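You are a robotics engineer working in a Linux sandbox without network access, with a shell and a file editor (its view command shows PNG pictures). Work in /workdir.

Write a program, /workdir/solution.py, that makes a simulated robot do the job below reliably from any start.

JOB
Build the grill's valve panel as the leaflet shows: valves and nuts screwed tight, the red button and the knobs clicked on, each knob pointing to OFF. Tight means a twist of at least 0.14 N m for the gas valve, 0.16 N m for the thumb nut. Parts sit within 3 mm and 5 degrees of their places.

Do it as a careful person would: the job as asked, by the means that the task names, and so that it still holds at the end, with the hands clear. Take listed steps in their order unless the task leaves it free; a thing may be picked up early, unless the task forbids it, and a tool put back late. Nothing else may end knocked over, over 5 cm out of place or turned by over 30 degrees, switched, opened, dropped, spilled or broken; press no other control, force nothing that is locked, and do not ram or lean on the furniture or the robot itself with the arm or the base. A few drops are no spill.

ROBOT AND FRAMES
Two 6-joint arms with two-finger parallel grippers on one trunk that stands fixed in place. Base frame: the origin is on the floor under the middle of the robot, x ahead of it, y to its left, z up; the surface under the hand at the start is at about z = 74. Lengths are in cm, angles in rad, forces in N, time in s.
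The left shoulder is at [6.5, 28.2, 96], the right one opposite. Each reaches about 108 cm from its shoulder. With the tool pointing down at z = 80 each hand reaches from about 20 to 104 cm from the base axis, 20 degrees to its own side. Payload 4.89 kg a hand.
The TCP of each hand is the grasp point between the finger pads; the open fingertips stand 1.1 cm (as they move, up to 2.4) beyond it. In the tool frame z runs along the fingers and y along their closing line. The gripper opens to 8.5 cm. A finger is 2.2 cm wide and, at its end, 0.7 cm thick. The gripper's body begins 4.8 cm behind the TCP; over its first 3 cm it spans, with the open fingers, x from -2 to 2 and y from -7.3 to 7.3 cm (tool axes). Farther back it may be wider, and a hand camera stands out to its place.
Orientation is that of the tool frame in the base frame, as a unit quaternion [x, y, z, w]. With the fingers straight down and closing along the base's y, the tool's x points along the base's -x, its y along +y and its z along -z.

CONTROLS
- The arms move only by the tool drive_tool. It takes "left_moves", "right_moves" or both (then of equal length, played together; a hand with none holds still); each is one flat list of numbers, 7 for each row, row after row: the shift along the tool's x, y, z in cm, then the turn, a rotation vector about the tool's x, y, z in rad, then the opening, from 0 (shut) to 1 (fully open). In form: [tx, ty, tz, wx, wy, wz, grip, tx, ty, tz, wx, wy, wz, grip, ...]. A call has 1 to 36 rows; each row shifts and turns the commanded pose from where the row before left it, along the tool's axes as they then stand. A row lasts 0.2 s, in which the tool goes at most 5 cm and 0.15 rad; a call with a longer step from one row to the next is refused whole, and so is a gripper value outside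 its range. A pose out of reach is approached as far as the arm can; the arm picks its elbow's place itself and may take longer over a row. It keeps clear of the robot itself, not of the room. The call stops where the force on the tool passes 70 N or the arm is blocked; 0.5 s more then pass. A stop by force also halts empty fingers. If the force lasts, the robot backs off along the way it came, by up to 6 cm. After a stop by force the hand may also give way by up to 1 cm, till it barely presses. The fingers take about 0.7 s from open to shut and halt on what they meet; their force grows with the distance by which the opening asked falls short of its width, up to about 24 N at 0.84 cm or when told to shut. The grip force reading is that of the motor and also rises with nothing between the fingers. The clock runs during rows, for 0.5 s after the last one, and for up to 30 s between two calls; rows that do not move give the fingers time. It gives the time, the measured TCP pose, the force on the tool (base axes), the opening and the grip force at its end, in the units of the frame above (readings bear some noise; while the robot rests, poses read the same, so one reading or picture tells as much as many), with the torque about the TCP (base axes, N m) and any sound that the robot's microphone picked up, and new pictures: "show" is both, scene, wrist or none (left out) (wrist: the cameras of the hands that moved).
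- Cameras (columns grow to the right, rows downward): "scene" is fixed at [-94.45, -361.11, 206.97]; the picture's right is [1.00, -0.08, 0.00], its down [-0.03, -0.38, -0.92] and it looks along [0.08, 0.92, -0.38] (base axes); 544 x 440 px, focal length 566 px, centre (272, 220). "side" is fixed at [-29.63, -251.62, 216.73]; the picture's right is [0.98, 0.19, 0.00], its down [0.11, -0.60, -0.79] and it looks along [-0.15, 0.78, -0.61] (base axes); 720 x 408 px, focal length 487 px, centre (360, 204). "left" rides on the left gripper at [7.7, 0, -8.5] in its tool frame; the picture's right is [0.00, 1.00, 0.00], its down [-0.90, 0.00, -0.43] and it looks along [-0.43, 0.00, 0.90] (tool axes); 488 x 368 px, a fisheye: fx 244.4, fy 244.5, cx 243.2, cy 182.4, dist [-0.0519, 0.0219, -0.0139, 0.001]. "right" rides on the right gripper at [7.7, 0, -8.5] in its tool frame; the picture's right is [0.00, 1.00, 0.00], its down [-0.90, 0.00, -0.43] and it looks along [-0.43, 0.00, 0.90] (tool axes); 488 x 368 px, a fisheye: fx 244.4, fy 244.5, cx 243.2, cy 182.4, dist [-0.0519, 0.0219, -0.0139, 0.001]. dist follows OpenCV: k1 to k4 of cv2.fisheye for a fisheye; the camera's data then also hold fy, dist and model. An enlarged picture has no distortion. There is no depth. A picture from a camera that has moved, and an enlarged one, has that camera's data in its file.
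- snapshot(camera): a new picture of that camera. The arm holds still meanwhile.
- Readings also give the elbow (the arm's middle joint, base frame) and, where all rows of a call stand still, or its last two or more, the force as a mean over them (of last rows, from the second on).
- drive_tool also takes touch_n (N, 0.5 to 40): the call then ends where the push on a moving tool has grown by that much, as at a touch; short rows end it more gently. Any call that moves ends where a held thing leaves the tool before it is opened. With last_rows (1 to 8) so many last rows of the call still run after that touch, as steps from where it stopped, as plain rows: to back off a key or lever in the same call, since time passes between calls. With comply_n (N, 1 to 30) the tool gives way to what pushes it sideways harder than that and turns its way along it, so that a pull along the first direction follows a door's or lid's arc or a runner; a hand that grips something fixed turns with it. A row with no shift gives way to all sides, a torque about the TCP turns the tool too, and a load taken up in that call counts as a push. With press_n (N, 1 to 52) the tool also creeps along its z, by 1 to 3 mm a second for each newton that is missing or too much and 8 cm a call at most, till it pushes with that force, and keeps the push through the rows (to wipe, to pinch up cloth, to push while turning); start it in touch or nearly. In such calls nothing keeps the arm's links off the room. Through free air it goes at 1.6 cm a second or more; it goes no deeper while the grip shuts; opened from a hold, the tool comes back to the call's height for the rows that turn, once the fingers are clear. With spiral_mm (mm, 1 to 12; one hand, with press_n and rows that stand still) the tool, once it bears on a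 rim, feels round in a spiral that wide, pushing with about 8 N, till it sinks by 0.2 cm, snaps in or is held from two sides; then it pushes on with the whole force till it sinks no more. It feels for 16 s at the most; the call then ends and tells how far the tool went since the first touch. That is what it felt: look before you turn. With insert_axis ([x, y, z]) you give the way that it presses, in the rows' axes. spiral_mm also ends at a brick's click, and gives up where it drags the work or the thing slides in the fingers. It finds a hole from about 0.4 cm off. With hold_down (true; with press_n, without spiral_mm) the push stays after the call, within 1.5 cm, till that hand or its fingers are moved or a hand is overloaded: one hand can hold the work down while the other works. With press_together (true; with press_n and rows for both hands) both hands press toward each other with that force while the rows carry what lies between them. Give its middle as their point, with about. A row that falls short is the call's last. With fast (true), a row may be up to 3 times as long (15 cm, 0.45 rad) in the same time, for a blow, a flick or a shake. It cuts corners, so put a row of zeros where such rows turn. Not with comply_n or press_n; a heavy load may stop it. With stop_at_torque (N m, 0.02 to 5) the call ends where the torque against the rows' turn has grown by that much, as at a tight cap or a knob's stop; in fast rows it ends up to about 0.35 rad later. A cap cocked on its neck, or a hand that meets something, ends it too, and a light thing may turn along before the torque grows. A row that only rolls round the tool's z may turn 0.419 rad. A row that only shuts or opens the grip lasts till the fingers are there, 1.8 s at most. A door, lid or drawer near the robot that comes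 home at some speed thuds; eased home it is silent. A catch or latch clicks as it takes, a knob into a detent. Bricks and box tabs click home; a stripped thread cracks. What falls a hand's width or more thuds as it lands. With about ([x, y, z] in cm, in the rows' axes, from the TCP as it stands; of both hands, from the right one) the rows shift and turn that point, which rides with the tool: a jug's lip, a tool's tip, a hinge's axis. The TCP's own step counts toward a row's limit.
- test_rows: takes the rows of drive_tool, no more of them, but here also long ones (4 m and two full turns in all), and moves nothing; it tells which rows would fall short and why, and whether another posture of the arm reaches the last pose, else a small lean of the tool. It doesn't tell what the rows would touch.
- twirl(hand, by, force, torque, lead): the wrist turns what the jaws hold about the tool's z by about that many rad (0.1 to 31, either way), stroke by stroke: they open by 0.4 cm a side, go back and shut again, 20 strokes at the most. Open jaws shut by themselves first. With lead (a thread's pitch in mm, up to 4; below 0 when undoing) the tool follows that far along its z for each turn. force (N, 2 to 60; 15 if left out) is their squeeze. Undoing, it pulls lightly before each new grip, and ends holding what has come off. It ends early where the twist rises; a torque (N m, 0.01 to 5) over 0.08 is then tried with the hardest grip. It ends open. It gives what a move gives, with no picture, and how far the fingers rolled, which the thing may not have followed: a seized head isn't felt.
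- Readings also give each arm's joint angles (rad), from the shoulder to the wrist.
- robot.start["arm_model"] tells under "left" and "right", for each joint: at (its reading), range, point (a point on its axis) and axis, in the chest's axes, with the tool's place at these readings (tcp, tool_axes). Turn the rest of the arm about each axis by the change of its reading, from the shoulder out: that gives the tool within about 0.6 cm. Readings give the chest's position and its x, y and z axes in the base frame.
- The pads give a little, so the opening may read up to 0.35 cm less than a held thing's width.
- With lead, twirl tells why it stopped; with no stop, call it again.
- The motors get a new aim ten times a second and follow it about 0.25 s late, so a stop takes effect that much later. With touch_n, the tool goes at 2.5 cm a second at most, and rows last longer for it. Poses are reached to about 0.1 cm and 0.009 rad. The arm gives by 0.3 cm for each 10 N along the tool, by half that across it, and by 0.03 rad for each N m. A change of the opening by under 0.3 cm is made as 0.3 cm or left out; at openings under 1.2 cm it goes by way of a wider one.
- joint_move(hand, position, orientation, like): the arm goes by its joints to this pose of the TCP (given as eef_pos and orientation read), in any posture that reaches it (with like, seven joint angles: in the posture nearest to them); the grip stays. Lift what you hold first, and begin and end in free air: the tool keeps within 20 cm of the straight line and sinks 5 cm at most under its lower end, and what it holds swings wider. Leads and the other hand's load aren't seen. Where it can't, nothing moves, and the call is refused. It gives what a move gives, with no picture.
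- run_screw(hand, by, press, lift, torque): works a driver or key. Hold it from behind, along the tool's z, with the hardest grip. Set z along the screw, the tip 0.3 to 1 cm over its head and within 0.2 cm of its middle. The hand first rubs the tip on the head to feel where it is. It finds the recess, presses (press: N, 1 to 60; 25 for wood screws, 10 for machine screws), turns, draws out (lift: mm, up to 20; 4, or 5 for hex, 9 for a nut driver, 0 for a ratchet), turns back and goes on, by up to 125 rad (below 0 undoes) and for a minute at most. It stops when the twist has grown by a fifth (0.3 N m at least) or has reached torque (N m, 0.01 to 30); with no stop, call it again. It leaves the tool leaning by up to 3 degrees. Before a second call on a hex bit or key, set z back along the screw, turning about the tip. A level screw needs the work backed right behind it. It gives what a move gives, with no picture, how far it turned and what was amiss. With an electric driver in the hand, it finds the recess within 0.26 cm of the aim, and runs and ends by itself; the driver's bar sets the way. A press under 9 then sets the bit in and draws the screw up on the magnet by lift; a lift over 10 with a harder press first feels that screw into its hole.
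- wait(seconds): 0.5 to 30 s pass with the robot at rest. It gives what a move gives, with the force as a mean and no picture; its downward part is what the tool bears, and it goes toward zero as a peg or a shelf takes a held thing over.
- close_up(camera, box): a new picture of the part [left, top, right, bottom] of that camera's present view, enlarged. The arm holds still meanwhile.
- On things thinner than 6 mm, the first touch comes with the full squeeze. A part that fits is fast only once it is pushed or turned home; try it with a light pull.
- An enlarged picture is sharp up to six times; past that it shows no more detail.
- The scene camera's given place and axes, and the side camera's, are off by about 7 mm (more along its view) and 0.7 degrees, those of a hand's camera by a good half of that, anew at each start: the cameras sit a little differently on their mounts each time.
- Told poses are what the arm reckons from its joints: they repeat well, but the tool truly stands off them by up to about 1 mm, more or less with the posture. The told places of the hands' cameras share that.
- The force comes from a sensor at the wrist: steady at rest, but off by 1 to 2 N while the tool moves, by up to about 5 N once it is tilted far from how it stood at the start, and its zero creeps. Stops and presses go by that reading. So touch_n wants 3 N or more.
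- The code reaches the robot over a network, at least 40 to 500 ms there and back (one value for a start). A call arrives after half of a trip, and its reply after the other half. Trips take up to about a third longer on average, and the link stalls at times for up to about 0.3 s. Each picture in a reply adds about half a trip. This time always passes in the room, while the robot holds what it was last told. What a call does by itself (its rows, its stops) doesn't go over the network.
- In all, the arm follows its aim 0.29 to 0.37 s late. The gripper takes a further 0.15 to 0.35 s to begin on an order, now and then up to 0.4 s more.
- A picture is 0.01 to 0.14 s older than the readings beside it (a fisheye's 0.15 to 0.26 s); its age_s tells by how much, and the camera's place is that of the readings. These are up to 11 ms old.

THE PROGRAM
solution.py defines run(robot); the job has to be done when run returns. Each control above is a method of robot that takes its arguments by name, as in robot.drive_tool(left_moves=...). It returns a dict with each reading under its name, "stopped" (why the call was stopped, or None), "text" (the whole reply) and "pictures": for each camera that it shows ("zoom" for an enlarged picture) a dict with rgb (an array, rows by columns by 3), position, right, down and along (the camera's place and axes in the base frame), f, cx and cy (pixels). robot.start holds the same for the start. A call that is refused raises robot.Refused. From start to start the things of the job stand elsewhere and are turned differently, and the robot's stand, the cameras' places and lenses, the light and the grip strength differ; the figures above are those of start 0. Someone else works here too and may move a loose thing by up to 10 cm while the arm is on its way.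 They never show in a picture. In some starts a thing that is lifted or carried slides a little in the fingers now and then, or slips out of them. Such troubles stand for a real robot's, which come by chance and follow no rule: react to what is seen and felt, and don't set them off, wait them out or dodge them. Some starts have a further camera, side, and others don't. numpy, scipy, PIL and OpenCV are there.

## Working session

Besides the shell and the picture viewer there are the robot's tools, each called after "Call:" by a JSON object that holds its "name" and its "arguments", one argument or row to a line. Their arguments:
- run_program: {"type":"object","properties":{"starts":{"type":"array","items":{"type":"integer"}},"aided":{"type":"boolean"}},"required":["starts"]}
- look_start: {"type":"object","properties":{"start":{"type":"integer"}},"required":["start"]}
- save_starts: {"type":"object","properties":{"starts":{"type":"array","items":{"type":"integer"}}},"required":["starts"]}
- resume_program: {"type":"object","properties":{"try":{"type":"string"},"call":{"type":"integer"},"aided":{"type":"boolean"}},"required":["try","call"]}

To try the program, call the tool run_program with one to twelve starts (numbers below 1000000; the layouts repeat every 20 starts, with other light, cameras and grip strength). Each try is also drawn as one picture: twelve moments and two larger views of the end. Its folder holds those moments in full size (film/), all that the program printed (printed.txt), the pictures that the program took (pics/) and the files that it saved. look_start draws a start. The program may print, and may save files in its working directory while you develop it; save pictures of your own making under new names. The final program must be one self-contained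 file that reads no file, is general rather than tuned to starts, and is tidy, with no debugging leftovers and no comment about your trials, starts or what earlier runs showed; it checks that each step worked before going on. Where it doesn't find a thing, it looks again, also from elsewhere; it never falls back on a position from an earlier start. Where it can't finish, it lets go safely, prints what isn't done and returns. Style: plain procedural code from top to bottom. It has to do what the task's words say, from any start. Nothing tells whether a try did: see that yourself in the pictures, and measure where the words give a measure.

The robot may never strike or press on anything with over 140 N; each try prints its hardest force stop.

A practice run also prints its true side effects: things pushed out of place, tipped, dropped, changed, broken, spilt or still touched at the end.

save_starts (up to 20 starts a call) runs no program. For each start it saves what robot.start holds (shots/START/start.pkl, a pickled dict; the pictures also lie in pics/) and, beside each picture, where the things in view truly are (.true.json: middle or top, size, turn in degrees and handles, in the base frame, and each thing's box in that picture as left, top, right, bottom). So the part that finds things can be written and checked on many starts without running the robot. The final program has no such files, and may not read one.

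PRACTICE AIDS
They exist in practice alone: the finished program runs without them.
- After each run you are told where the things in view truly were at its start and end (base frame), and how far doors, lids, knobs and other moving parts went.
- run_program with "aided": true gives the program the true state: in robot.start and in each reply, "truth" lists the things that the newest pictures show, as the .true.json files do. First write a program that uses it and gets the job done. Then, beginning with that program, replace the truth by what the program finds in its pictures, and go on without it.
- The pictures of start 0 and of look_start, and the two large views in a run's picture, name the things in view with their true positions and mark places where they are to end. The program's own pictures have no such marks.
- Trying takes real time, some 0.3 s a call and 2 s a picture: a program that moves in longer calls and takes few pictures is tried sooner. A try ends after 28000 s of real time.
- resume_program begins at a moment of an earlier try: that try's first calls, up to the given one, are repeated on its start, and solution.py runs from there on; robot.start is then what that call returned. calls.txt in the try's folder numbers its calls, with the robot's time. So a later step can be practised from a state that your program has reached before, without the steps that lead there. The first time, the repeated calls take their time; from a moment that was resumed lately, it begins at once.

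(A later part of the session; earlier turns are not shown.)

```bash
cd /workdir && cat src/d_*.py src/e_*.py src/f_*.py
```

```text
# ---------------------------------------------------------------------------
# The parts and the hand. A part's origin is the middle of its underside.
# ---------------------------------------------------------------------------

TABLE = 74.0

# Along the manifold, and along the plate, whose OFF marks lie toward +y.
STUDS, IGNITER, POSTS = (-8.8, -2.4, 4.0), 9.4, (-13.6, 13.6)


def pin(radius, foot, shoulder, tip, tip_radius):
    """A round pin that narrows from its shoulder to a flat tip."""
    return [cylinder(radius, foot, shoulder, trust=(0.3, 1, 0.3)),
            cylinder(radius, shoulder, tip, top=tip_radius, trust=(0, 0, 1))]


# What the parts go onto, at its height above the manifold's feet.
STUD = [cylinder(0.485, 4.5, 5.55, trust=(0.3, 1, 0)), cylinder(0.4, 5.55, 5.8, trust=(0.3, 1, 1))]
SCREW = pin(0.305, 8.03, 8.63, 8.8, 0.2)
PIN = [disc(0.61, 8.23), *pin(0.305, 8.23, 8.87, 9.13, 0.162)]
STEM = [disc(0.605, 8.4), *pin(0.3, 8.4, 9.48, 9.8, 0.162)]

MANIFOLD = [
    block(-14.5, 14.5, -1.78, 1.78, 0.7, 3.62, trust=(0, 0, 0.15)),
    *row([block(-1.4, 1.4, -5.2, 5.2, 0.1, 0.73, trust=(0, 0, 0.1))], (-11.5, 11.5)),
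    *placed([cylinder(0.45, 1.8, 4.4, trust=(0, 0.3, 0.3))], frame((-6.0, 0, 2.25), (-np.pi / 2, 0, 0))),
    *row([cylinder(1.155, 3.7, 4.5), *STUD], STUDS),
    *row([cylinder(0.65, 3.7, 7.7), *SCREW], POSTS),
    *row([cylinder(0.72, 3.7, 8.0, trust=(1, 1, 0)), cylinder(0.72, 8.0, 8.22, top=0.61, trust=(0, 0.5, 0)), *PIN],
         [IGNITER])]
PLATE = [
    block(-15.3, 15.3, -2.9, 2.9, 0, 1.7, trust=(0, 0, 1)),
    *row([disc(0.82, 1.7)], (*STUDS, IGNITER)),
    *row([disc(0.37, 1.7)], POSTS)]
BOARD = [block(-8.5, 8.5, -2.5, 2.5, 0, 1.0, trust=(0, 0, 1)),
         *row([cylinder(0.9, 1.0, 2.0, trust=(0, 0, 0)), cylinder(0.45, 2.0, 2.6, trust=(0, 0, 0))], (-5.8, 0, 5.8))]
LEAFLET = [solid([(-21, -15.3, 0), (21, -15.3, 0), (21, 4, 0), (-21, 4, 0)],
                 [(-21, -10.4, 26.5), (21, -10.4, 26.5), (21, -10.1, 26.5), (-21, -10.1, 26.5)], spacing=1.0)]
WASHER = [cylinder(1.14, 0, 0.38), disc(0.62, 0.4, trust=0.5)]
VALVE = [
    solid(outline(1.485, 0, 6), outline(1.485, 2.0, 6), spacing=0.15),
    solid(outline(1.485, 2.0, 6), outline(1.2, 2.21, 6), trust=(0, 1, 1), spacing=0.15),
    cylinder(0.735, 2.21, 3.15, trust=(0.5, 1, 0)),
    cylinder(0.735, 3.15, 3.39, top=0.605, trust=(0, 1, 0)),
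    *placed(STEM, frame((0, 0, -5.0)))]
NUT = [cylinder(0.68, 0, 0.53, trust=(1, 0.5, 0)), cylinder(1.178, 0.53, 1.4), disc(0.342, 1.41), hole(0.43)]
KNOB = [cylinder(1.8, 0, 0.46), cylinder(1.46, 0.46, 2.2, top=1.51, trust=(0.3, 0.5, 1)),
        cylinder(1.51, 2.2, 2.37, top=1.3, trust=(0, 1, 0)), hole(0.46, trust=2)]
POINTER = [block(-0.173, 0.173, 0.1, 1.31, 2.37, 2.38, trust=(0, 0, 1), spacing=0.08)]
BUTTON = [cylinder(0.956, 0, 1.54), cylinder(0.956, 1.54, 1.8, top=0.7, trust=(0, 1, 0.3)),
          disc(0.96, 1.05, trust=0.7), hole(0.47, trust=2)]

# What each part goes onto, and the height of its underside once it is home.
SEATS = {"washer": (STUD, 4.53), "valve": (STUD, 4.98), "plate": (STEM, 6.33),
         "nut": (SCREW, 8.03), "knob": (STEM, 8.4), "button": (PIN, 8.4)}
SHAPES = {"manifold": MANIFOLD, "plate": PLATE, "leaflet": LEAFLET, "board": BOARD,
          "washer": WASHER, "valve": VALVE, "nut": NUT, "knob": KNOB, "button": BUTTON}


def finger_tip(width):
    """How far the fingertips stand beyond the TCP at this opening."""
    return np.interp(width, (1.8, 3.0, 4.2, 5.8, 6.8, 8.5), (2.44, 2.39, 2.23, 1.96, 1.71, 1.1))


def finger_shape(width):
    """What hides things from the hand's camera, with a margin, in the tool frame."""
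    tip, side, unseen = finger_tip(width), width / 2, (0, 0, 0)
    finger = [block(-1.2, 1.2, side - 0.08, side + 1.0, tip - 4, tip + 0.08, unseen),
              block(-1.6, 1.6, side + 0.3, side + 2.5, tip - 6, tip - 1.8, unseen)]
    return [*finger, *placed(finger, upright((0, 0, 0), np.pi)), block(-2.1, 2.1, -7.3, 7.3, -9, -4.6, unseen)]


def hand_balls(width):
    """Balls (x, y, z, radius) that fill the hand, in the tool frame."""
    tip = finger_tip(width)
    finger = ((0.38, 0.4, 0.42, 0.7), (0.38, 0.4, 0.42, 0), (0.62, 1.2, 0.65, 0.5),
              (0.7, 2.2, 0.72, 0.45), (0.78, 3.3, 0.8, 0.5), (2.0, 5.0, 1.35, 0.6))
    balls = [(i * x, k * (width / 2 + y), tip - back, radius)
             for y, back, radius, x in finger for i in (-1, 1) for k in (-1, 1)]
    palm = [(0, y, -6.8, 2.1) for y in (-5.2, -2.6, 0, 2.6, 5.2)]
    body = [(0, 0, -10.5, 3.9), (0, 0, -14, 3.9), (0, 0, -18, 4.2), (0, 0, -24.2, 6)]
    cable = [(-4.3, 0, -9.2, 1.4), (-4.3, 0, -11.2, 1.4)]
    camera = [(8.2, -0.8, -9.8, 2.1), (8.2, 0.8, -9.8, 2.1), (5.2, 0, -11.5, 1.8)]
    return np.array(balls + palm + body + cable + camera)


# ---------------------------------------------------------------------------
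# Pictures, and fitting a shape's edges to them
# ---------------------------------------------------------------------------


def as_view(picture, tool, width, mount):
    """A picture with what is needed to measure in it; mount is the camera's offset on the hand."""
    told = np.eye(4)
    axes = np.stack([picture["right"], picture["down"], picture["along"]], 1)
    told[:3, :3] = Rotation.from_matrix(axes).as_matrix()
    told[:3, 3] = picture["position"]
    view = {key: picture.get(key) for key in ("rgb", "f", "fy", "cx", "cy", "dist")}
    view.update(told=told, mount=mount, tool=tool, fingers=placed(finger_shape(width), tool),
                tone=cv2.GaussianBlur(np.sqrt(picture["rgb"].astype(np.float32) + 8), (0, 0), 0.9))
    return view


def camera_of(view):
    return view["told"] @ frame(view["mount"][:3], view["mount"][3:])


def project(view, points, camera=None):
    """The pixels of points in the base frame."""
    local = carry(inverse(camera_of(view) if camera is None else camera), points)
    if view["dist"] is None:
        flat = local[..., :2] / np.maximum(local[..., 2:], 1e-3)
    else:
        angle = np.minimum(np.arctan2(norm(local[..., :2]), local[..., 2]), 1.4)
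        bend = np.polyval([*view["dist"][::-1], 1], angle ** 2)
        flat = unit(local[..., :2]) * (angle * bend)[..., None]
    return flat * (view["f"], view["fy"] or view["f"]) + (view["cx"] - 0.5, view["cy"] - 0.5)


def in_picture(view, pixels, margin=3):
    height, width = view["rgb"].shape[:2]
    inside = np.all((pixels > margin) & (pixels < (width - 1 - margin, height - 1 - margin)), -1)
    if view["dist"] is not None:
        inside &= norm(pixels - (view["cx"], view["cy"])) < 0.96 * view["f"]
    return inside


def sample(image, pixels):
    """The image's values at an array of pixels with two or more axes."""
    grid = pixels.reshape(pixels.shape[0], -1, 2).astype(np.float32)
    values = cv2.remap(image, grid[..., 0], grid[..., 1], cv2.INTER_LINEAR, borderMode=cv2.BORDER_REPLICATE)
    return values.reshape(pixels.shape[:-1] + image.shape[2:])


def visible_edges(view, shape, pose, cover=()):
    """Edge points of the shape that the view can show: place, pixel, normal, trust, pixels per cm."""
    edges = np.vstack([part["edges"] for part in shape])
    eye = camera_of(view)[:3, 3]
    own_eye = carry(inverse(pose), eye)
    facing = [np.sum((own_eye - edges[:, :3]) * edges[:, k:k + 3], 1) > 0 for k in (6, 9)]
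    edges = edges[np.where(edges[:, 12] > 0, facing[0] | facing[1], facing[0] ^ facing[1])]
    edges = edges[in_picture(view, project(view, carry(pose, edges[:, :3])))]
    edges = edges[~hidden(edges[:, :3], own_eye, shape)]
    edges = edges[~hidden(carry(pose, edges[:, :3]), eye, [*view["fingers"], *cover])]
    points = carry(pose, edges[:, :3])
    pixels = project(view, points)
    along = (project(view, carry(pose, edges[:, :3] + 0.01 * edges[:, 3:6])) - pixels) / 0.01
    across = unit(np.cross(edges[:, 3:6] @ pose[:3, :3].T, points - eye))
    normals = unit(along[:, ::-1] * (1, -1))
    scale = np.abs(np.sum((project(view, points + 0.01 * across) - pixels) * normals, 1)) / 0.01
    return edges[:, :3], pixels, normals, edges[:, 13] * np.minimum(1, 1.5 * norm(along) / scale), scale


def edge_offsets(view, pixels, normals, spread):
    """How far along each normal the picture has an edge, within about spread pixels, and how surely."""
    reach = int(np.ceil(2.5 * spread.max())) + 2
    steps = np.arange(-reach, reach + 1)
    lines = pixels[:, None] + steps[:, None] * normals[:, None]
    aside = 1.2 * (normals[:, ::-1] * (1, -1))[:, None]
    profile = sum(sample(view["tone"], lines + k * aside) for k in (-1, 0, 1)) / 3
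    slope = norm(profile[:, 2:] - profile[:, :-2]) / 2
    before, here, after = slope[:, :-2], slope[:, 1:-1], slope[:, 2:]
    offsets = steps[2:-2] + np.clip(0.5 * (before - after) / (before - 2 * here + after - 1e-9), -0.5, 0.5)
    strength = np.where((here >= before) & (here > after), here ** 2 / (here ** 2 + 0.12 ** 2), 0)
    weights = strength * np.sqrt(here) * np.exp(-0.5 * (offsets / spread[:, None]) ** 2)
    total = weights.sum(1)
    return (weights * offsets).sum(1) / (total + 1e-9), total / (total + 0.15)


def nudged(pose, change):
    """The pose shifted, and turned about its own origin, along the base axes."""
    moved = shifted(pose, change[:3])
    moved[:3, :3] = frame(turn=change[3:6])[:3, :3] @ pose[:3, :3]
    return moved


def fit(views, shape, pose, freedom, slack=0.3, cover=(), mount_freedom=None):
    """Move the shape till its edges lie on those of the views; gives the pose and the share that match.

    freedom is how far each of the six shifts and turns may be expected to go, slack how far
    (cm) the edges may be off at first. With mount_freedom, the camera's mount is fitted too.
    """
    freedom = np.concatenate([freedom, np.zeros(6) if mount_freedom is None else mount_freedom])
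    free = np.flatnonzero(freedom)
    mount = views[0]["mount"]
    first_pose, first_mount, change = pose, mount.copy(), np.zeros(12)
    match = 0.0
    for width in [*np.geomspace(slack, 0.02, 3 + int(3 * np.log(slack / 0.02))), 0.02, 0.02]:
        system, target = np.diag(freedom[free] ** -2.0), -change[free] / freedom[free] ** 2
        found, sought = 0.0, 1e-9
        for view in views:
            points, pixels, normals, trust, scale = visible_edges(view, shape, pose, cover)
            if len(points) < 4:
                continue
            spread = np.maximum(width * scale, 0.9)
            offsets, sure = edge_offsets(view, pixels, normals, spread)
            rates = []
            for step in 1e-4 * np.eye(12)[free]:
                camera = camera_of(view) @ frame(step[6:9], step[9:])
                moved = project(view, carry(nudged(pose, step), points), camera)
                rates.append(np.sum((moved - pixels) * normals, 1) / 1e-4)
            rates = np.reshape(rates, (len(free), len(points)))
            weighted = rates * trust * sure / (2 * spread) ** 2
            system, target = system + weighted @ rates.T, target + weighted @ offsets
            found, sought = found + trust @ sure, sought + trust.sum()
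        change[free] += np.linalg.solve(system, target)
        pose, match = nudged(first_pose, change), found / max(sought, 12)
        mount[:] = first_mount + change[6:]
    return pose, match


def best_fit(views, shape, poses, freedom, slack, cover=()):
    """The best of the fits from each of the poses."""
    return max((fit(views, shape, pose, freedom, slack, cover) for pose in poses), key=lambda found: found[1])


# ---------------------------------------------------------------------------
# Finding things on the table
# ---------------------------------------------------------------------------

CELL = 0.3
GRID = np.stack(np.meshgrid(np.arange(12, 100, CELL), np.arange(-60, 75, CELL), [TABLE], indexing="ij"), -1)[:, :, 0]

# Logarithms of red to green, green to blue and brightness, less those of the table.
COLOURS = {
    "table": ((-0.06, -0.05, -0.4), (0.05, 0.07, 0.27)),
    "manifold": ((-0.17, -0.28, -0.25), (-0.05, -0.09, 0.35)),
    "plate": ((-0.45, -0.18, -0.6), (-0.16, 0.02, 0.4)),
    "leaflet": ((-0.4, -0.3, -1.5), (0.0, -0.06, 0.7)),
    "board": ((0.04, 0.06, -0.8), (0.7, 0.25, 0.35)),
    "washer": ((0.22, -0.06, -0.9), (0.6, 0.25, 0.2)),
    "valve": ((-0.05, 0.25, -1.0), (0.3, 1.5, 0.7)),
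    "nut": ((-0.14, -0.26, -0.2), (0.0, -0.05, 0.7)),
    "knob": ((-0.18, -0.3, -1.5), (-0.03, -0.08, -0.22)),
    "button": ((0.35, -0.28, -1.0), (1.1, 0.02, 0.2))}
# The patch of colour that a thing shows from above: length, width and height.
PATCHES = {
    "manifold": (29, 3.6, 3.6), "plate": (30.6, 5.8, 1.7), "leaflet": (42, 8, 0), "board": (17, 5, 1.0),
    "washer": (2.2, 2.2, 0.3), "valve": (2.8, 2.8, 1.7), "nut": (2.2, 2.2, 1.3), "knob": (3.0, 3.0, 1.8),
    "button": (1.8, 1.8, 1.3)}
# The tilts at which a part may rest: upright, leaning on something, on its side, overturned.
TILTS = {"washer": (0, 0.5, 1.0), "valve": (0, 0.6, np.pi / 2), "nut": (0, 0.35, np.pi / 2, np.pi),
         "knob": (0, 0.35, 1.7, np.pi), "button": (0, 0.35, np.pi / 2, np.pi)}
PEG_HEIGHT = 2.0


def tinted(view):
    """The view's colours against the table's, and which of its pixels can show the table."""
    if "tint" not in view:
        eye, usable = camera_of(view)[:3, 3], np.zeros(view["rgb"].shape[:2], np.uint8)
        usable[in_picture(view, np.indices(usable.shape[::-1]).T)] = 1
        for part in view["fingers"]:
            pixels = project(view, filled([part])).astype(np.int32)
            cv2.fillConvexPoly(usable, cv2.convexHull(pixels), 0)
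        red, green, blue = cv2.split(np.log(cv2.GaussianBlur(view["rgb"].astype(np.float32), (0, 0), 0.8) + 12))
        tint = cv2.merge([red - green, green - blue, green])
        pixels = project(view, GRID[45:190:3, 110:350:3])
        near = (sample(usable, pixels) > 0) & (norm(GRID[45:190:3, 110:350:3, :2] - eye[:2]) < 35)
        colours = sample(tint, pixels)[near]
        typical = np.median(colours, 0)
        for reach in (0.1, 0.05, 0.03):
            misfit = norm((colours - typical)[:, :2])
            typical = np.median(colours[misfit <= max(reach, np.percentile(misfit, 20))], 0)
        view.update(tint=tint - typical, usable=cv2.erode(usable, np.ones((7, 7))).astype(np.float32))
    return view["tint"], view["usable"]


def top_views(views, colour, height):
    """For each view and each cell of the grid: whether it has the colour at that height, and the view's weight."""
    shares, weights = [], []
    for view in views:
        tint, usable = tinted(view)
        points, (low, high) = GRID + np.multiply.outer(height, (0, 0, 1)), COLOURS[colour]
        pixels, eye = project(view, points), camera_of(view)[:3, 3]
        in_sight = ~hidden(points.reshape(-1, 3), eye, view.get("cover", ())).reshape(points.shape[:2])
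        shares.append(sample(np.all((tint > low) & (tint < high), -1).astype(np.float32), pixels))
        weights.append(sample(usable, pixels) * in_sight * unit(eye - points)[..., 2] ** 12)
    return np.array(shares), np.array(weights, np.float32)


def top_view(views, colour, height):
    shares, weights = top_views(views, colour, height)
    return np.sum(shares * weights, 0) / (weights.sum(0) + 0.01)


def likely_places(views, kind, allowed, lift=0.0, alone=True):
    """Poses that high over the table, best first, where a patch like this kind's stands out; alone: from bare table."""
    length, width, height = PATCHES[kind]
    share, bare = top_view(views, kind, height + lift), top_view(views, "table", height + lift)
    reach = np.arange(-int((length / 2 + 3) / CELL), int((length / 2 + 3) / CELL) + 1) * CELL
    x, y = np.meshgrid(reach, reach, indexing="ij")
    yaws, scores = np.arange(0, np.pi, 0.04) if length > width else [0.0], []
    for yaw in yaws:
        along, across = x * np.cos(yaw) + y * np.sin(yaw), y * np.cos(yaw) - x * np.sin(yaw)
        outside = np.maximum(abs(along) - length / 2, abs(across) - width / 2)
        if length == width:
            outside = np.hypot(x, y) - width / 2
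        rim = (outside > 0.3) & (outside < 1.8) & ((across > 0) | (kind != "leaflet"))
        inner, rim = (outside < 0) / np.sum(outside < 0), rim / rim.sum()
        around = np.minimum(1, 0.2 + 1.2 * cv2.filter2D(bare, -1, rim)) if alone else 1
        scores.append(cv2.filter2D(share, -1, inner - rim) * around)
    score, turn, places = np.max(scores, 0) * allowed, np.argmax(scores, 0), []
    spots = GRID + np.multiply.outer(lift, (0, 0, 1))
    while len(places) < 8 and score.max() > 0.15:
        cell = np.unravel_index(score.argmax(), score.shape)
        places.append((upright(spots[cell], yaws[turn[cell]]), score[cell]))
        score[norm(GRID - GRID[cell]) < max(width, length / 2)] = 0
    return places


def resting_poses(kind, place, tilt=0):
    """The poses that a thing may have at that tilt where its patch was seen."""
    yaws = {"manifold": (0, np.pi), "plate": (0, np.pi), "valve": np.arange(3) * np.pi / 9}.get(kind, [0])
    if 0 < tilt < np.pi:
        yaws = np.arange(16) * np.pi / 8
    rest = grounded(SHAPES[kind], frame(turn=(0, tilt, 0))) if tilt else np.eye(4)
    return [place @ upright((0, 0, 0), yaw) @ rest for yaw in yaws]


def nearest_views(views, pose, count):
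    seeing = [view for view in views if sample(tinted(view)[1], project(view, pose[None, None, :3, 3]))[0, 0] > 0.5]
    return sorted(seeing, key=lambda view: norm((camera_of(view) - pose)[:2, 3]))[:count]


def distance_from(patches):
    """How far each cell of the grid lies from the nearest patch; a patch is the outline around some points."""
    free = np.ones(GRID.shape[:2], np.uint8)
    for points in patches:
        cells = (points - GRID[0, 0])[:, 1::-1] / CELL
        cv2.fillConvexPoly(free, cv2.convexHull(np.round(cells).astype(np.int32)), 0)
    return cv2.distanceTransform(free, cv2.DIST_L2, 5) * CELL


def footprint(things, margin):
    """The cells of the grid under or near these things."""
    return distance_from([corners_of([part], thing["pose"]) for thing in things for part in thing["shape"]]) <= margin


def candidates(views, kind, shape, places):
    """Things of this kind fitted at the places, the most convincing first."""
    found = []
    for place, score in places:
        near = nearest_views(views, place, 2)
        if near and score > 0.2:
            poses = resting_poses(kind, place) + (resting_poses(kind, place, np.pi / 2) if kind == "valve" else [])
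            pose, match = best_fit(near, shape, poses, (1, 1, 0.1, 0, 0, 0.2), 0.4)
            found.append({"kind": kind, "shape": shape, "pose": pose, "match": match, "score": score})
    return sorted(found, key=lambda thing: -thing["match"] ** 3 * thing["score"])


def find_things(views, assembly, loose):
    """The manifold with all that is mounted on it, the furnishings, and the loose parts named in the list."""
    places = likely_places(views, "manifold", True)
    if "plate" not in loose:
        lift = SEATS["plate"][1]
        places = [(shifted(place, (0, 0, -lift)), score) for place, score in likely_places(views, "plate", True, lift)]
    things = candidates(views, "manifold", assembly, places[:2])[:1]
    for kind in ("plate", "leaflet", "board", "washer", "valve", "button", "knob", "nut"):
        count = loose.count(kind) if kind in SEATS else 1
        if count:
            taken = footprint([thing for thing in things if (thing["kind"], kind) != ("board", "washer")], 0.6)
            places = likely_places(views, kind, ~taken, PEG_HEIGHT if kind == "washer" else 0, kind != "washer")
            things += candidates(views, kind, SHAPES[kind], places[:count + 4])[:count]
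    return things


def stray_places(views, things, kind, taken, area):
    """Places on the table and on broad tops where a part of this kind may have come to rest, the likelier first."""
    tops = [placed([part], thing["pose"])[0] for thing in things if thing["kind"] in ("manifold", "board", "plate")
            for part in thing["shape"] if np.ptp(part["corners"], axis=0)[:2].min() > 1.7]
    lift = np.max([(distance_from([top["corners"]]) <= 0.35) * (top["corners"][:, 2].max() - TABLE) for top in tops], 0)
    cover = [top for top in tops if norm(np.ptp(top["corners"], axis=0)) > 20]
    # A wall stands behind the leaflet, so the hand keeps to this side of it.
    allowed = ~footprint([*taken, *(thing for thing in things if thing["kind"] == "leaflet")], 0.6)
    allowed = allowed * (GRID[..., 0] < area[:, 0].max() + 10) * np.interp(distance_from([area]), (5, 30), (1, 0.4))
    places = likely_places([{**view, "cover": cover} for view in views], kind, allowed, lift, False)
    return [place for place, _ in sorted(places, key=lambda found: -found[1] - 0.04 * found[0][2, 3])]


def clutter_of(views, things):
    """Points over whatever else stands on the table; the wider it is, the taller it is taken to be."""
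    shares, weights = top_views(views, "table", 0)
    bare = np.take_along_axis(shares, weights.argmax(0)[None], 0)[0] > 0.5
    tall = [thing for thing in things if thing["kind"] == "manifold"]
    taken = ~bare & (weights.max(0) > 0.02) & ~footprint(things, 1.5) & ~footprint(tall, 4.5)
    depth = cv2.distanceTransform(taken.astype(np.uint8), cv2.DIST_L2, 5) * CELL
    return GRID[taken] + np.outer(np.minimum(3 + 1.8 * depth[taken], 28), (0, 0, 1))
```

```bash
cd /workdir && cat src/g_*.py src/h_*.py src/i_*.py
```

```text
# ---------------------------------------------------------------------------
# Moving the arms
# ---------------------------------------------------------------------------

DOWN = np.diag([-1.0, 1.0, -1.0, 1.0])
FULL_WIDTH = 8.5
# The front and the top of the beam that carries the arms, with a margin.
STAND = (17.0, 84.0)


def pointing_down(position, yaw=0.0):
    """The tool's pose with the fingers down; at yaw 0 the camera is on the robot's side."""
    return upright(position, yaw) @ DOWN


def note(arm, reply):
    """Keep the arm's readings from a reply."""
    side = arm["side"]
    arm["tool"] = frame(reply[side + "_eef_pos"], Rotation.from_quat(reply[side + "_orientation"]).as_rotvec())
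    arm["joints"] = np.array(reply[side + "_joint angles"])
    arm["width"] = reply[side + "_grip_width"]
    arm["force"] = np.array(reply[side + "_force"])
    arm["torque"] = np.array(reply[side + "_torque"])
    if "snap" in str(reply.get("heard")):
        arm["last_load"]["clicked"] = True
    return reply


def new_arm(robot, side):
    model, chest = robot.start["arm_model"][side], np.array(robot.start["chest position"])
    arm = {"robot": robot, "side": side, "outward": 1 if side == "left" else -1, "model": model, "chest": chest,
           "base": chest + model["point"][0], "mount": np.zeros(6), "calibrated": False, "opening": FULL_WIDTH,
           "load": None, "last_load": {}, "swing": 0.0, "barred": []}
    note(arm, robot.start)
    arm["aim"] = arm["tool"]
    return arm


def holds(arm, kind):
    return arm["load"] is not None and arm["load"]["kind"] == kind


def linkage(arm, joints):
    """The tool's pose, and a point and the axis of each joint, at these joint angles."""
    model, carried, points, axes = arm["model"], frame(arm["chest"]), [], []
    for point, axis, turn in zip(np.array(model["point"]), np.array(model["axis"]), joints - model["at"]):
        points.append(carry(carried, point))
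        axes.append(carried[:3, :3] @ axis)
        step = np.eye(4)
        step[:3, :3] = cv2.Rodrigues(axis * turn)[0]
        step[:3, 3] = point - step[:3, :3] @ point
        carried = carried @ step
    tool = frame(model["tcp"])
    tool[:3, :3] = np.transpose(model["tool_axes"])
    return carried @ tool, np.array(points), np.array(axes)


def joints_for(arm, goal):
    """Joint angles for a tool pose, in the posture that the arm began in; None if it is too far."""
    joints = np.array(arm["model"]["at"])
    tool, points, axes = linkage(arm, joints)
    bearings = [np.arctan2(*(pose[1::-1, 3] - points[0, 1::-1])) for pose in (tool, goal)]
    joints[0] += axes[0, 2] * (bearings[1] - bearings[0])
    joints[6] += turn_of(inverse(linkage(arm, joints)[0]) @ goal)[2] * np.sign(axes[6] @ tool[:3, 2])
    for _ in range(25):
        tool, points, axes = linkage(arm, joints)
        miss = np.concatenate([(goal - tool)[:3, 3] / 40, turn_of(goal @ inverse(tool))])
        if norm(miss) < 1e-4:
            joints[6] = wrap(joints[6])
            return joints
        rates = np.vstack([np.cross(axes, tool[:3, 3] - points).T / 40, axes.T])
        step = np.linalg.solve(rates.T @ rates + 1e-4 * np.eye(7), rates.T @ miss)
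        joints += step * min(1, 0.5 / np.abs(step).max())
    return None


def reaches(arm, tool):
    """Whether the joints allow this pose, clear of the table, the upper arm, the stand and the other arm's base."""
    joints = joints_for(arm, tool)
    ways = [offset(tool, pose) for pose in arm["barred"]]
    if joints is None or any(norm(way[:2]) < 4 and norm(way[3:]) < 0.3 for way in ways):
        return False
    low, high = np.transpose(arm["model"]["range"])
    spare = np.array([0.1, 0.1, -1, 0.12, 0.1, 0.1, 0.15])
    _, points, axes = linkage(arm, joints)
    shoulder, upper_arm, wrist = points[1], np.cross(axes[3], np.cross(points[3] - points[1], axes[3])), points[4:]
    balls = hand_balls(FULL_WIDTH)
    middles, radii = carry(tool, balls[:, :3]), balls[:, 3:]
    return (np.all((joints > low + spare) & (joints < high - spare))
            and wrist[0, 2] > TABLE + 14
            and np.all(norm(middles[:, None] - np.linspace(shoulder, shoulder + upper_arm, 12)) - radii > 8.6)
            and np.all(np.any((middles - radii)[:, ::2] > STAND, 1))
            and norm(wrist[:, :2] - arm["base"][:2] * (1, -1)).min() > 21)


def rows_for(arm, poses):
    steps = [inverse(before) @ pose for before, pose in zip([arm["aim"], *poses], poses)]
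    rows = [[*step[:3, 3], *turn_of(step), arm["opening"] / FULL_WIDTH] for step in steps]
    return {arm["side"] + "_moves": np.ravel(rows).tolist()}


def offset(pose, goal):
    """The shift and the turn, along the base axes, from the pose to the goal."""
    return np.concatenate([(goal - pose)[:3, 3], turn_of(goal @ inverse(pose))])


def drive(arm, poses, **options):
    """Play a list of tool poses as rows, at the arm's present opening; gives the last reply."""
    for first in range(0, len(poses), 36):
        batch = poses[first:first + 36]
        reply = note(arm, arm["robot"].drive_tool(**rows_for(arm, batch), **options))
        lag = offset(batch[-1], arm["tool"])
        if reply["stopped"] or "press_n" in options or norm(lag[:3]) > 0.2 or norm(lag[3:]) > 0.012:
            arm["aim"] = arm["tool"]
        else:
            arm["aim"] = nudged(batch[-1], 0.25 * lag)
        if arm["load"] and (arm["width"] < 1 or "left the tool" in (reply["stopped"] or "")):
            lost, arm["load"] = arm["load"], None
            raise Trouble(f"the {lost['kind']} slipped out of the fingers")
        if "out of reach" in reply["text"] and not reply["stopped"] and norm(lag[:3]) > 0.3:
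            arm["barred"].append(batch[-1])
        if reply["stopped"] or norm(lag[:3]) > 1 or norm(lag[3:]) > 0.1:
            break
    return reply


def line(arm, start, goal, pace):
    """Poses along a straight line, pace cm apart at most; the wrist turns the way that its joints allow."""
    way = offset(start, goal)
    ends = [joints_for(arm, pose) if norm(way[:2]) > 5 or norm(way[3:]) > 0.3 else None for pose in (start, goal)]
    by_joints = ends[0] is not None and ends[1] is not None
    sweep = norm(way[3:]) + (np.sum(np.abs(ends[1] - ends[0])[[0, 5, 6]]) if by_joints else 0)
    fine = []
    for share in np.linspace(0, 1, 4 + int(norm(way[:3]) / pace * 4 + sweep / 0.03))[1:-1]:
        pose = nudged(start, share * way)
        if by_joints:
            pose[:3, :3] = linkage(arm, ends[0] + share * (ends[1] - ends[0]))[0][:3, :3]
        fine.append(pose)
    poses = [start]
    for pose, following in zip(fine, [*fine[1:], goal]):
        step = offset(poses[-1], following)
        if norm(step[:3]) > pace or norm(step[3:]) > 0.14:
            poses.append(pose)
    return [*poses[1:], goal]


def route(arm, goals, pace):
    poses = [arm["aim"]]
    for goal in goals:
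        poses += line(arm, poses[-1], goal, pace)
    return poses[1:]


def move(arm, *goals, pace=4.0, rest=1):
    """Go through the goals in straight lines and rest some rows at the last."""
    reply = drive(arm, route(arm, goals, pace) + [goals[-1]] * rest)
    if not reply["stopped"] and 0.3 < norm(offset(arm["tool"], goals[-1])[:3]) < 1.5:
        reply = drive(arm, route(arm, goals[-1:], pace) + [goals[-1]] * rest)
    miss = offset(arm["tool"], goals[-1])
    if reply["stopped"] or norm(miss[:3]) > 0.6 or norm(miss[3:]) > 0.06:
        raise Trouble(f"the {arm['side']} hand stopped short: {reply['stopped'] or 'out of reach'}")


def feel(arm, goal, force, pace):
    """Go toward the goal till the tool meets something; gives how far above the goal it ended."""
    drive(arm, route(arm, [goal], pace), touch_n=force)
    return (arm["tool"] - goal)[2, 3]


def press(arm, force, **options):
    """Push down with this force; the arm gives by 0.03 cm for each newton."""
    drive(arm, [arm["aim"]] * 6, press_n=force, **options)
    arm["aim"] = shifted(arm["tool"], (0, 0, -0.03 * arm["force"][2]))


def set_fingers(arm, width):
    arm["opening"] = min(width, FULL_WIDTH)
    drive(arm, [arm["aim"]] * 3)


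def settle(arm, goal):
    """Go to the goal and trim the tool's place till it reads within a few tenths of a millimetre."""
    move(arm, goal, pace=1.5)
    for _ in range(3):
        miss = offset(arm["tool"], goal)
        if norm(miss[:2]) < 0.06 and norm(miss[3:]) < (0.005 if holds(arm, "plate") else 0.012):
            return
        drive(arm, [nudged(arm["aim"], 0.7 * miss)])


def snapshot(arm):
    picture = arm["robot"].snapshot(camera=arm["side"])["pictures"][arm["side"]]
    arm["lens"] = as_view(picture, arm["tool"], arm["width"], arm["mount"])
    if arm["load"]:
        arm["lens"]["fingers"] += placed(arm["load"]["shape"], arm["tool"] @ arm["hold"])
    arm["camera"] = inverse(arm["tool"]) @ arm["lens"]["told"]
    return arm["lens"]


def close_up(arm, points, margin=0.8):
    """An enlarged picture that holds the points, with a margin in cm."""
    lens, camera = arm["lens"], arm["tool"] @ arm["camera"] @ frame(arm["mount"][:3], arm["mount"][3:])
    pixels = project(lens, points, camera)
    middle = (pixels.min(0) + pixels.max(0)) / 2
    half = max(40, np.ptp(pixels, axis=0).max() / 2 + margin * lens["f"] / norm(points - camera[:3, 3]).min())
    size = np.array(lens["rgb"].shape[1::-1])
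    middle = np.clip(middle, 20, size - 20)
    box = np.concatenate([np.maximum(middle - half, 0), np.minimum(middle + half, size)])
    picture = arm["robot"].close_up(camera=arm["side"], box=[int(x) for x in box])["pictures"]["zoom"]
    return as_view(picture, arm["tool"], arm["width"], arm["mount"])


# ---------------------------------------------------------------------------
# Room for the hand
# ---------------------------------------------------------------------------

HIGH = TABLE + 32
AMPLE = 1.5


def obstacles(bench, without=None):
    clouds = [carry(thing["pose"], filled(thing["shape"])) for thing in bench["things"] if thing is not without]
    return cKDTree(np.vstack([*clouds, bench["clutter"]]))


def clearance(room, pose, balls):
    return np.min(room.query(carry(pose, balls[:, :3]), distance_upper_bound=10)[0] - balls[:, 3])


def drawn_back(tool, rise):
    """The tool pose, drawn back along the fingers till it is that much higher."""
    return shifted(tool, rise * tool[:3, 2] / tool[2, 2])


def roomiest(arm, room, tools, openings):
    """Of the tool poses within reach, the one that leaves the opened hand most room, and that room."""
    gaps = np.array([min(AMPLE, *(clearance(room, drawn_back(tool, rise), balls) for rise in (0, 2, 4, 6)))
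                     for tool, balls in zip(tools, map(hand_balls, openings))])
    for k in np.argsort([0.1 * norm(turn_of(tool @ DOWN)) for tool in tools] - gaps):
        if reaches(arm, tools[k]) and reaches(arm, drawn_back(tools[k], 8)):
            return tools[k], gaps[k]
    return None, -np.inf


def at_height(pose, height):
    return shifted(pose, (0, 0, height - pose[2, 3]))


def raised(pose, height):
    return at_height(pose, max(height, pose[2, 3]))


def way_up(arm):
    """Tool poses that lift the hand clear of all on the table; at the edge of its reach it goes in or out as well."""
    poses, inward = [arm["aim"]], unit((arm["base"] - arm["aim"][:3, 3]) * (1, 1, 0))
    for height in np.arange(HIGH, arm["aim"][2, 3] + 0.5, -3.9)[::-1]:
        steps = [shifted(at_height(poses[-1], height), shift * inward) for shift in (0, 2, -2, 4, -4)]
        poses.append(next((pose for pose in steps if reaches(arm, pose)), steps[0]))
    return poses[1:] or poses


def park(arm, swing=0.0):
    """Rest the hand at its own side, with the arm swung back by that much."""
    rest = pointing_down((47, 17 * arm["outward"], HIGH - arm["base"][2]))
    turns = np.linspace(arm["swing"], swing, 2 + int(abs(swing - arm["swing"]) / 0.3))
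    spots = [upright(arm["base"], turn * arm["outward"]) @ rest for turn in turns]
    if norm(offset(arm["tool"], spots[-1])) > 1:
        move(arm, *way_up(arm), *spots)
        arm["swing"] = swing


def call_on(bench, arm, goal):
    """Clear the way for this arm: the other one parks, and swings back if the goal is near its shoulder."""
    other = next(other for other in bench["arms"] if other is not arm)
    park(other, 1.75 if norm(goal[:2, 3] - other["base"][:2]) < 52 else other["swing"])
    if arm["swing"]:
        park(arm)


def touching_height(pose, balls):
    """The tool's height at which the hand meets the table."""
    return TABLE - np.min(balls[:, :3] @ pose[2, :3] - balls[:, 3])


def clear_height(room, pose, balls, gap):
    """The height from which upward the hand is clear of everything, and that gap over the table."""
    floor = touching_height(pose, balls) + gap
    for height in np.arange(floor, HIGH, 1.5)[::-1]:
        if clearance(room, at_height(pose, height), balls) < 2:
            return height + 1.5
    return floor


def cleared(bench, tool):
    """The tool pose, raised as far as the hand needs to be clear of everything."""
    return raised(tool, clear_height(obstacles(bench), tool, hand_balls(FULL_WIDTH), 0))


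def travel(bench, arm, goal):
    """Go to the goal over whatever is in the way; a load is carried low, so that it cannot fall far."""
    call_on(bench, arm, goal)
    room, balls = obstacles(bench, arm["load"]), hand_balls(max(arm["width"], arm["opening"]))
    poses = [arm["aim"], *line(arm, arm["aim"], goal, 4)]
    heights = np.array([pose[2, 3] for pose in poses])
    if arm["load"]:
        balls = np.vstack([balls, np.pad(carry(arm["hold"], filled(arm["load"]["shape"])[::7]), ((0, 0), (0, 1)))])
        heights[1:-1] = TABLE
    heights = np.maximum(heights, [clear_height(room, pose, balls, 3 if arm["load"] else 6.5) for pose in poses])
    apart = np.abs(np.arange(len(poses)) - np.arange(len(poses))[:, None])
    heights = np.max(heights - 2.5 * np.maximum(apart - 1, 0), 1)
    move(arm, *[at_height(pose, height) for pose, height in zip(poses, heights)], goal, rest=2)


# ---------------------------------------------------------------------------
# Looking at the table and at single things
# ---------------------------------------------------------------------------

GOOD_MATCH = 0.55
LEVEL = (0.5, 0.5, 0.1, 0, 0, 0.1)
ANY_WAY = (0.3, 0.3, 0.2, 0.05, 0.05, 0.1)
LYING = (0.5, 0.5, 0.2, 0, 0, 0.25)
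LOOSELY = (0.5, 0.5, 0.2, 0.2, 0.2, 0.2)


def first(bench, kind):
    return next((thing for thing in bench["things"] if thing["kind"] == kind), None)


def manifold_solids(bench):
    return placed(bench["assembly"], first(bench, "manifold")["pose"])


def is_tipped(thing):
    return tilt_of(thing["pose"]) > 0.2


def is_overturned(thing):
    return tilt_of(thing["pose"]) > 2.4


def take_stock(bench):
    """Note what lies where in the pictures of the last survey."""
    assembly, todo = bench["assembly"], bench["todo"]
    if bench["on_pin"]:
        (kind, x), todo = todo[0], todo[1:]
        assembly = assembly + placed(SHAPES[kind], frame((x, 0, SEATS[kind][1])))
    things = find_things(bench["views"], assembly, [kind for kind, _ in todo])
    loads = [arm["load"] for arm in bench["arms"] if arm["load"]]
    bench["things"], bench["clutter"] = loads + things, clutter_of(bench["views"], things)
    if not first(bench, "manifold"):
        bench["on_pin"] = None
        raise Trouble("the manifold is not to be seen")
    first(bench, "manifold")["shape"] = bench["assembly"]
    if bench["area"] is None:
        lying = [thing for thing in things if thing["kind"] != "leaflet"]
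        bench["area"] = np.vstack([corners_of(thing["shape"], thing["pose"]) for thing in lying])


def survey(bench):
    """Photograph the table from above with both hands, from other places each time."""
    count = bench["surveys"]
    ahead, aside = min(count, 1) * np.array([4 * np.cos(2.4 * count), 5 * np.sin(2.4 * count)])
    bench["views"], bench["surveys"] = [], count + 1
    for arm in bench["arms"]:
        for x, y, yaw in ((63, 36, 1.3), (63, 10, 1.3), (41, 10, 0), (41, 36, 0)):
            spot = pointing_down((x + ahead, (y + aside) * arm["outward"], HIGH), -(count % 2) * yaw * arm["outward"])
            call_on(bench, arm, spot)
            move(arm, *way_up(arm), spot, rest=2)
            bench["views"].append(snapshot(arm))
    take_stock(bench)


def shown_share(views, shape, pose, cover):
    """The share of the shape's edges that the cover leaves in sight."""
    counts = [sum(len(visible_edges(view, shape, pose, solids)[0]) for view in views) for solids in (cover, ())]
    return counts[0] / max(counts[1], 1)


def resting_fit(views, kind, place, cover):
    """How a part rests near this place, and its match; the usual ways are tried first, then turns of the best."""
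    shape, found = SHAPES[kind], []

    def attempt(poses, freedom, slack):
        pose, match = best_fit(views, shape, poses, freedom, slack, cover)
        match *= min(1, shown_share(views, shape, pose, cover) / 0.3)
        afloat = abs(corners_of(shape, pose)[:, 2].min() - place[2, 3])
        found.append((match - 0.2 * min(afloat, 0.6) - (0.08 if freedom is LOOSELY else 0), pose, match))
        return max(found, key=lambda entry: entry[0])[1:]

    for slack in (0.7, 0.25):
        for tilt in TILTS[kind]:
            pose, match = attempt(resting_poses(kind, place, tilt), LOOSELY if 0 < tilt < 1.2 else LYING, slack)
        place = upright((*middle_of(shape, pose)[:2], place[2, 3]))
    middle, turns = frame(middle_of(shape, np.eye(4))), 0.3 * np.vstack([np.zeros(3), np.eye(3), -np.eye(3)])
    for _ in range(2):
        pose, match = attempt([pose @ middle @ frame(turn=turn) @ inverse(middle) for turn in turns], LOOSELY, 0.25)
    return pose, match


def examine(bench, kind, place):
    """The part at this place, however it rests, from pictures of three sides; None if it is not there."""
    tools = [cleared(bench, pointing_down(place[:3, 3] + (0, 0, 9), yaw)) for yaw in (-1.3, 0, 1.3)]
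    shape, views = SHAPES[kind], []
    arm = max(bench["arms"], key=lambda arm: (sum(reaches(arm, tool) for tool in tools), arm["outward"] * place[1, 3]))
    for tool in tools:
        if reaches(arm, tool):
            travel(bench, arm, tool)
            views.append(close_up(arm, corners_of(shape, place), 2.5))
    if not views:
        return None
    pose, match = resting_fit(views, kind, place, manifold_solids(bench))
    return {"kind": kind, "shape": shape, "pose": pose} if match > GOOD_MATCH - 0.05 else None


def find_strays(bench, kind):
    """After a mishap, look closely for the loose parts of this kind, wherever and however they have come to rest."""
    manifold, steps = first(bench, "manifold"), [step for step in STEPS if step[0] == kind]
    seats = [manifold["pose"] @ frame((x, 0, 0)) for step, x in steps if (step, x) not in bench["todo"]]
    known = [{"shape": SHAPES[kind], "pose": seat} for seat in seats]
    for place in stray_places(bench["views"], bench["things"], kind, known, bench["area"]):
        if len(known) < len(steps) and all(norm((place - thing["pose"])[:2, 3]) > 1.5 for thing in known):
            thing = examine(bench, kind, place)
            if thing and all(norm((thing["pose"] - other["pose"])[:2, 3]) > 1 for other in known):
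                known.append(thing)
    bench["things"] = [thing for thing in bench["things"] if thing["kind"] != kind] + known[len(seats):]
    bench["clutter"] = clutter_of(bench["views"], bench["things"])


def half_views(arm, pose, top):
    """Enlarged pictures of the two halves of the plate or the manifold."""
    return [close_up(arm, carry(pose, [(x, y, top) for x in (0, end) for y in (-2.9, 2.9)])) for end in (-15, 15)]


def calibrate(bench, arm):
    """Find how the camera sits on the hand, from views of the plate with the hand turned and tilted."""
    plate, pairs = first(bench, "plate"), []
    if plate is None:
        raise Trouble("the plate is not to be seen")
    side = np.copysign(1.5, plate["pose"][1, 3])
    for yaw, lean in ((-side, 0), (0, 0), (side, 0), (side, -0.5)):
        travel(bench, arm, upright(plate["pose"][:3, 3], yaw) @ frame(turn=(0, lean, 0)) @ pointing_down((0, 0, 14)))
        pairs.append(half_views(arm, plate["pose"], 1.7))
    arm["mount"][:] = 0
    pose = fit(sum(pairs, []), PLATE, plate["pose"], (1, 1, 0.15, 0, 0, 0.1), 0.7,
               mount_freedom=(0.4, 0.4, 0.4, 0.01, 0.01, 0.01))[0]
    for pair in pairs:
        own_pose, match = fit(pair, PLATE, pose, LEVEL, 0.15)
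        if match < GOOD_MATCH or norm(offset(pose, own_pose)) > 0.25:
            arm["mount"][:] = 0
            raise Trouble("the pictures of the plate disagree")
    plate["pose"], arm["calibrated"] = pose, True


def pointer_found(view, pose):
    """The knob's pose, turned so that its pointer lies on the bright mark."""
    yaws = np.arange(0, 2 * np.pi, 0.04)
    marks = [carry(pose @ upright((0, 0, 0), yaw), [(0, y, 2.38) for y in (0.5, 0.7, 0.9, 1.1)]) for yaw in yaws]
    brightness = sample(view["tone"], project(view, np.array(marks))).sum((1, 2))
    smooth = sum(np.roll(brightness, k) for k in range(-4, 5))
    return pose @ upright((0, 0, 0), yaws[smooth.argmax()])


def measure(arm, thing, freedom=LEVEL, cover=()):
    """Correct a thing's pose from enlarged pictures."""
    kind, shape, pose = thing["kind"], thing["shape"], thing["pose"]
    views = half_views(arm, pose, 1.7) if kind == "plate" else [close_up(arm, corners_of(shape, pose), 1.5)]
    level = pose if is_tipped(thing) else upright(pose[:3, 3], yaw_of(pose))
    guesses = [pose, *(nudged(level, (0, 0, 0, 0, 0, turn)) for turn in (0, -0.12, 0.12))]
    pose, match = best_fit(views, shape, resting_poses(kind, pose) if kind == "plate" else guesses, freedom, 0.5, cover)
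    if kind == "knob" and not is_tipped(thing):
        thing["shape"] = KNOB + POINTER
        pose, match = fit(views, thing["shape"], pointer_found(views[0], pose), freedom, 0.08, cover)
    if match < GOOD_MATCH:
        raise Trouble(f"the {kind} is not where it should be")
    thing["pose"] = pose


def measure_manifold(bench, arm, pivot, cover=()):
    """Correct the pose of the manifold, which may have turned about a place along it; gives whether it was found."""
    manifold, about = first(bench, "manifold"), frame((pivot, 0, 0))
    poses = [manifold["pose"] @ about @ upright((0, 0, 0), turn) @ inverse(about) for turn in np.arange(-3, 2) * 0.045]
    pose, match = best_fit(half_views(arm, manifold["pose"], 6.5), manifold["shape"], poses, LEVEL, 0.35, cover)
    if match > GOOD_MATCH + 0.05:
        manifold["pose"] = pose
    return match > GOOD_MATCH + 0.05
```

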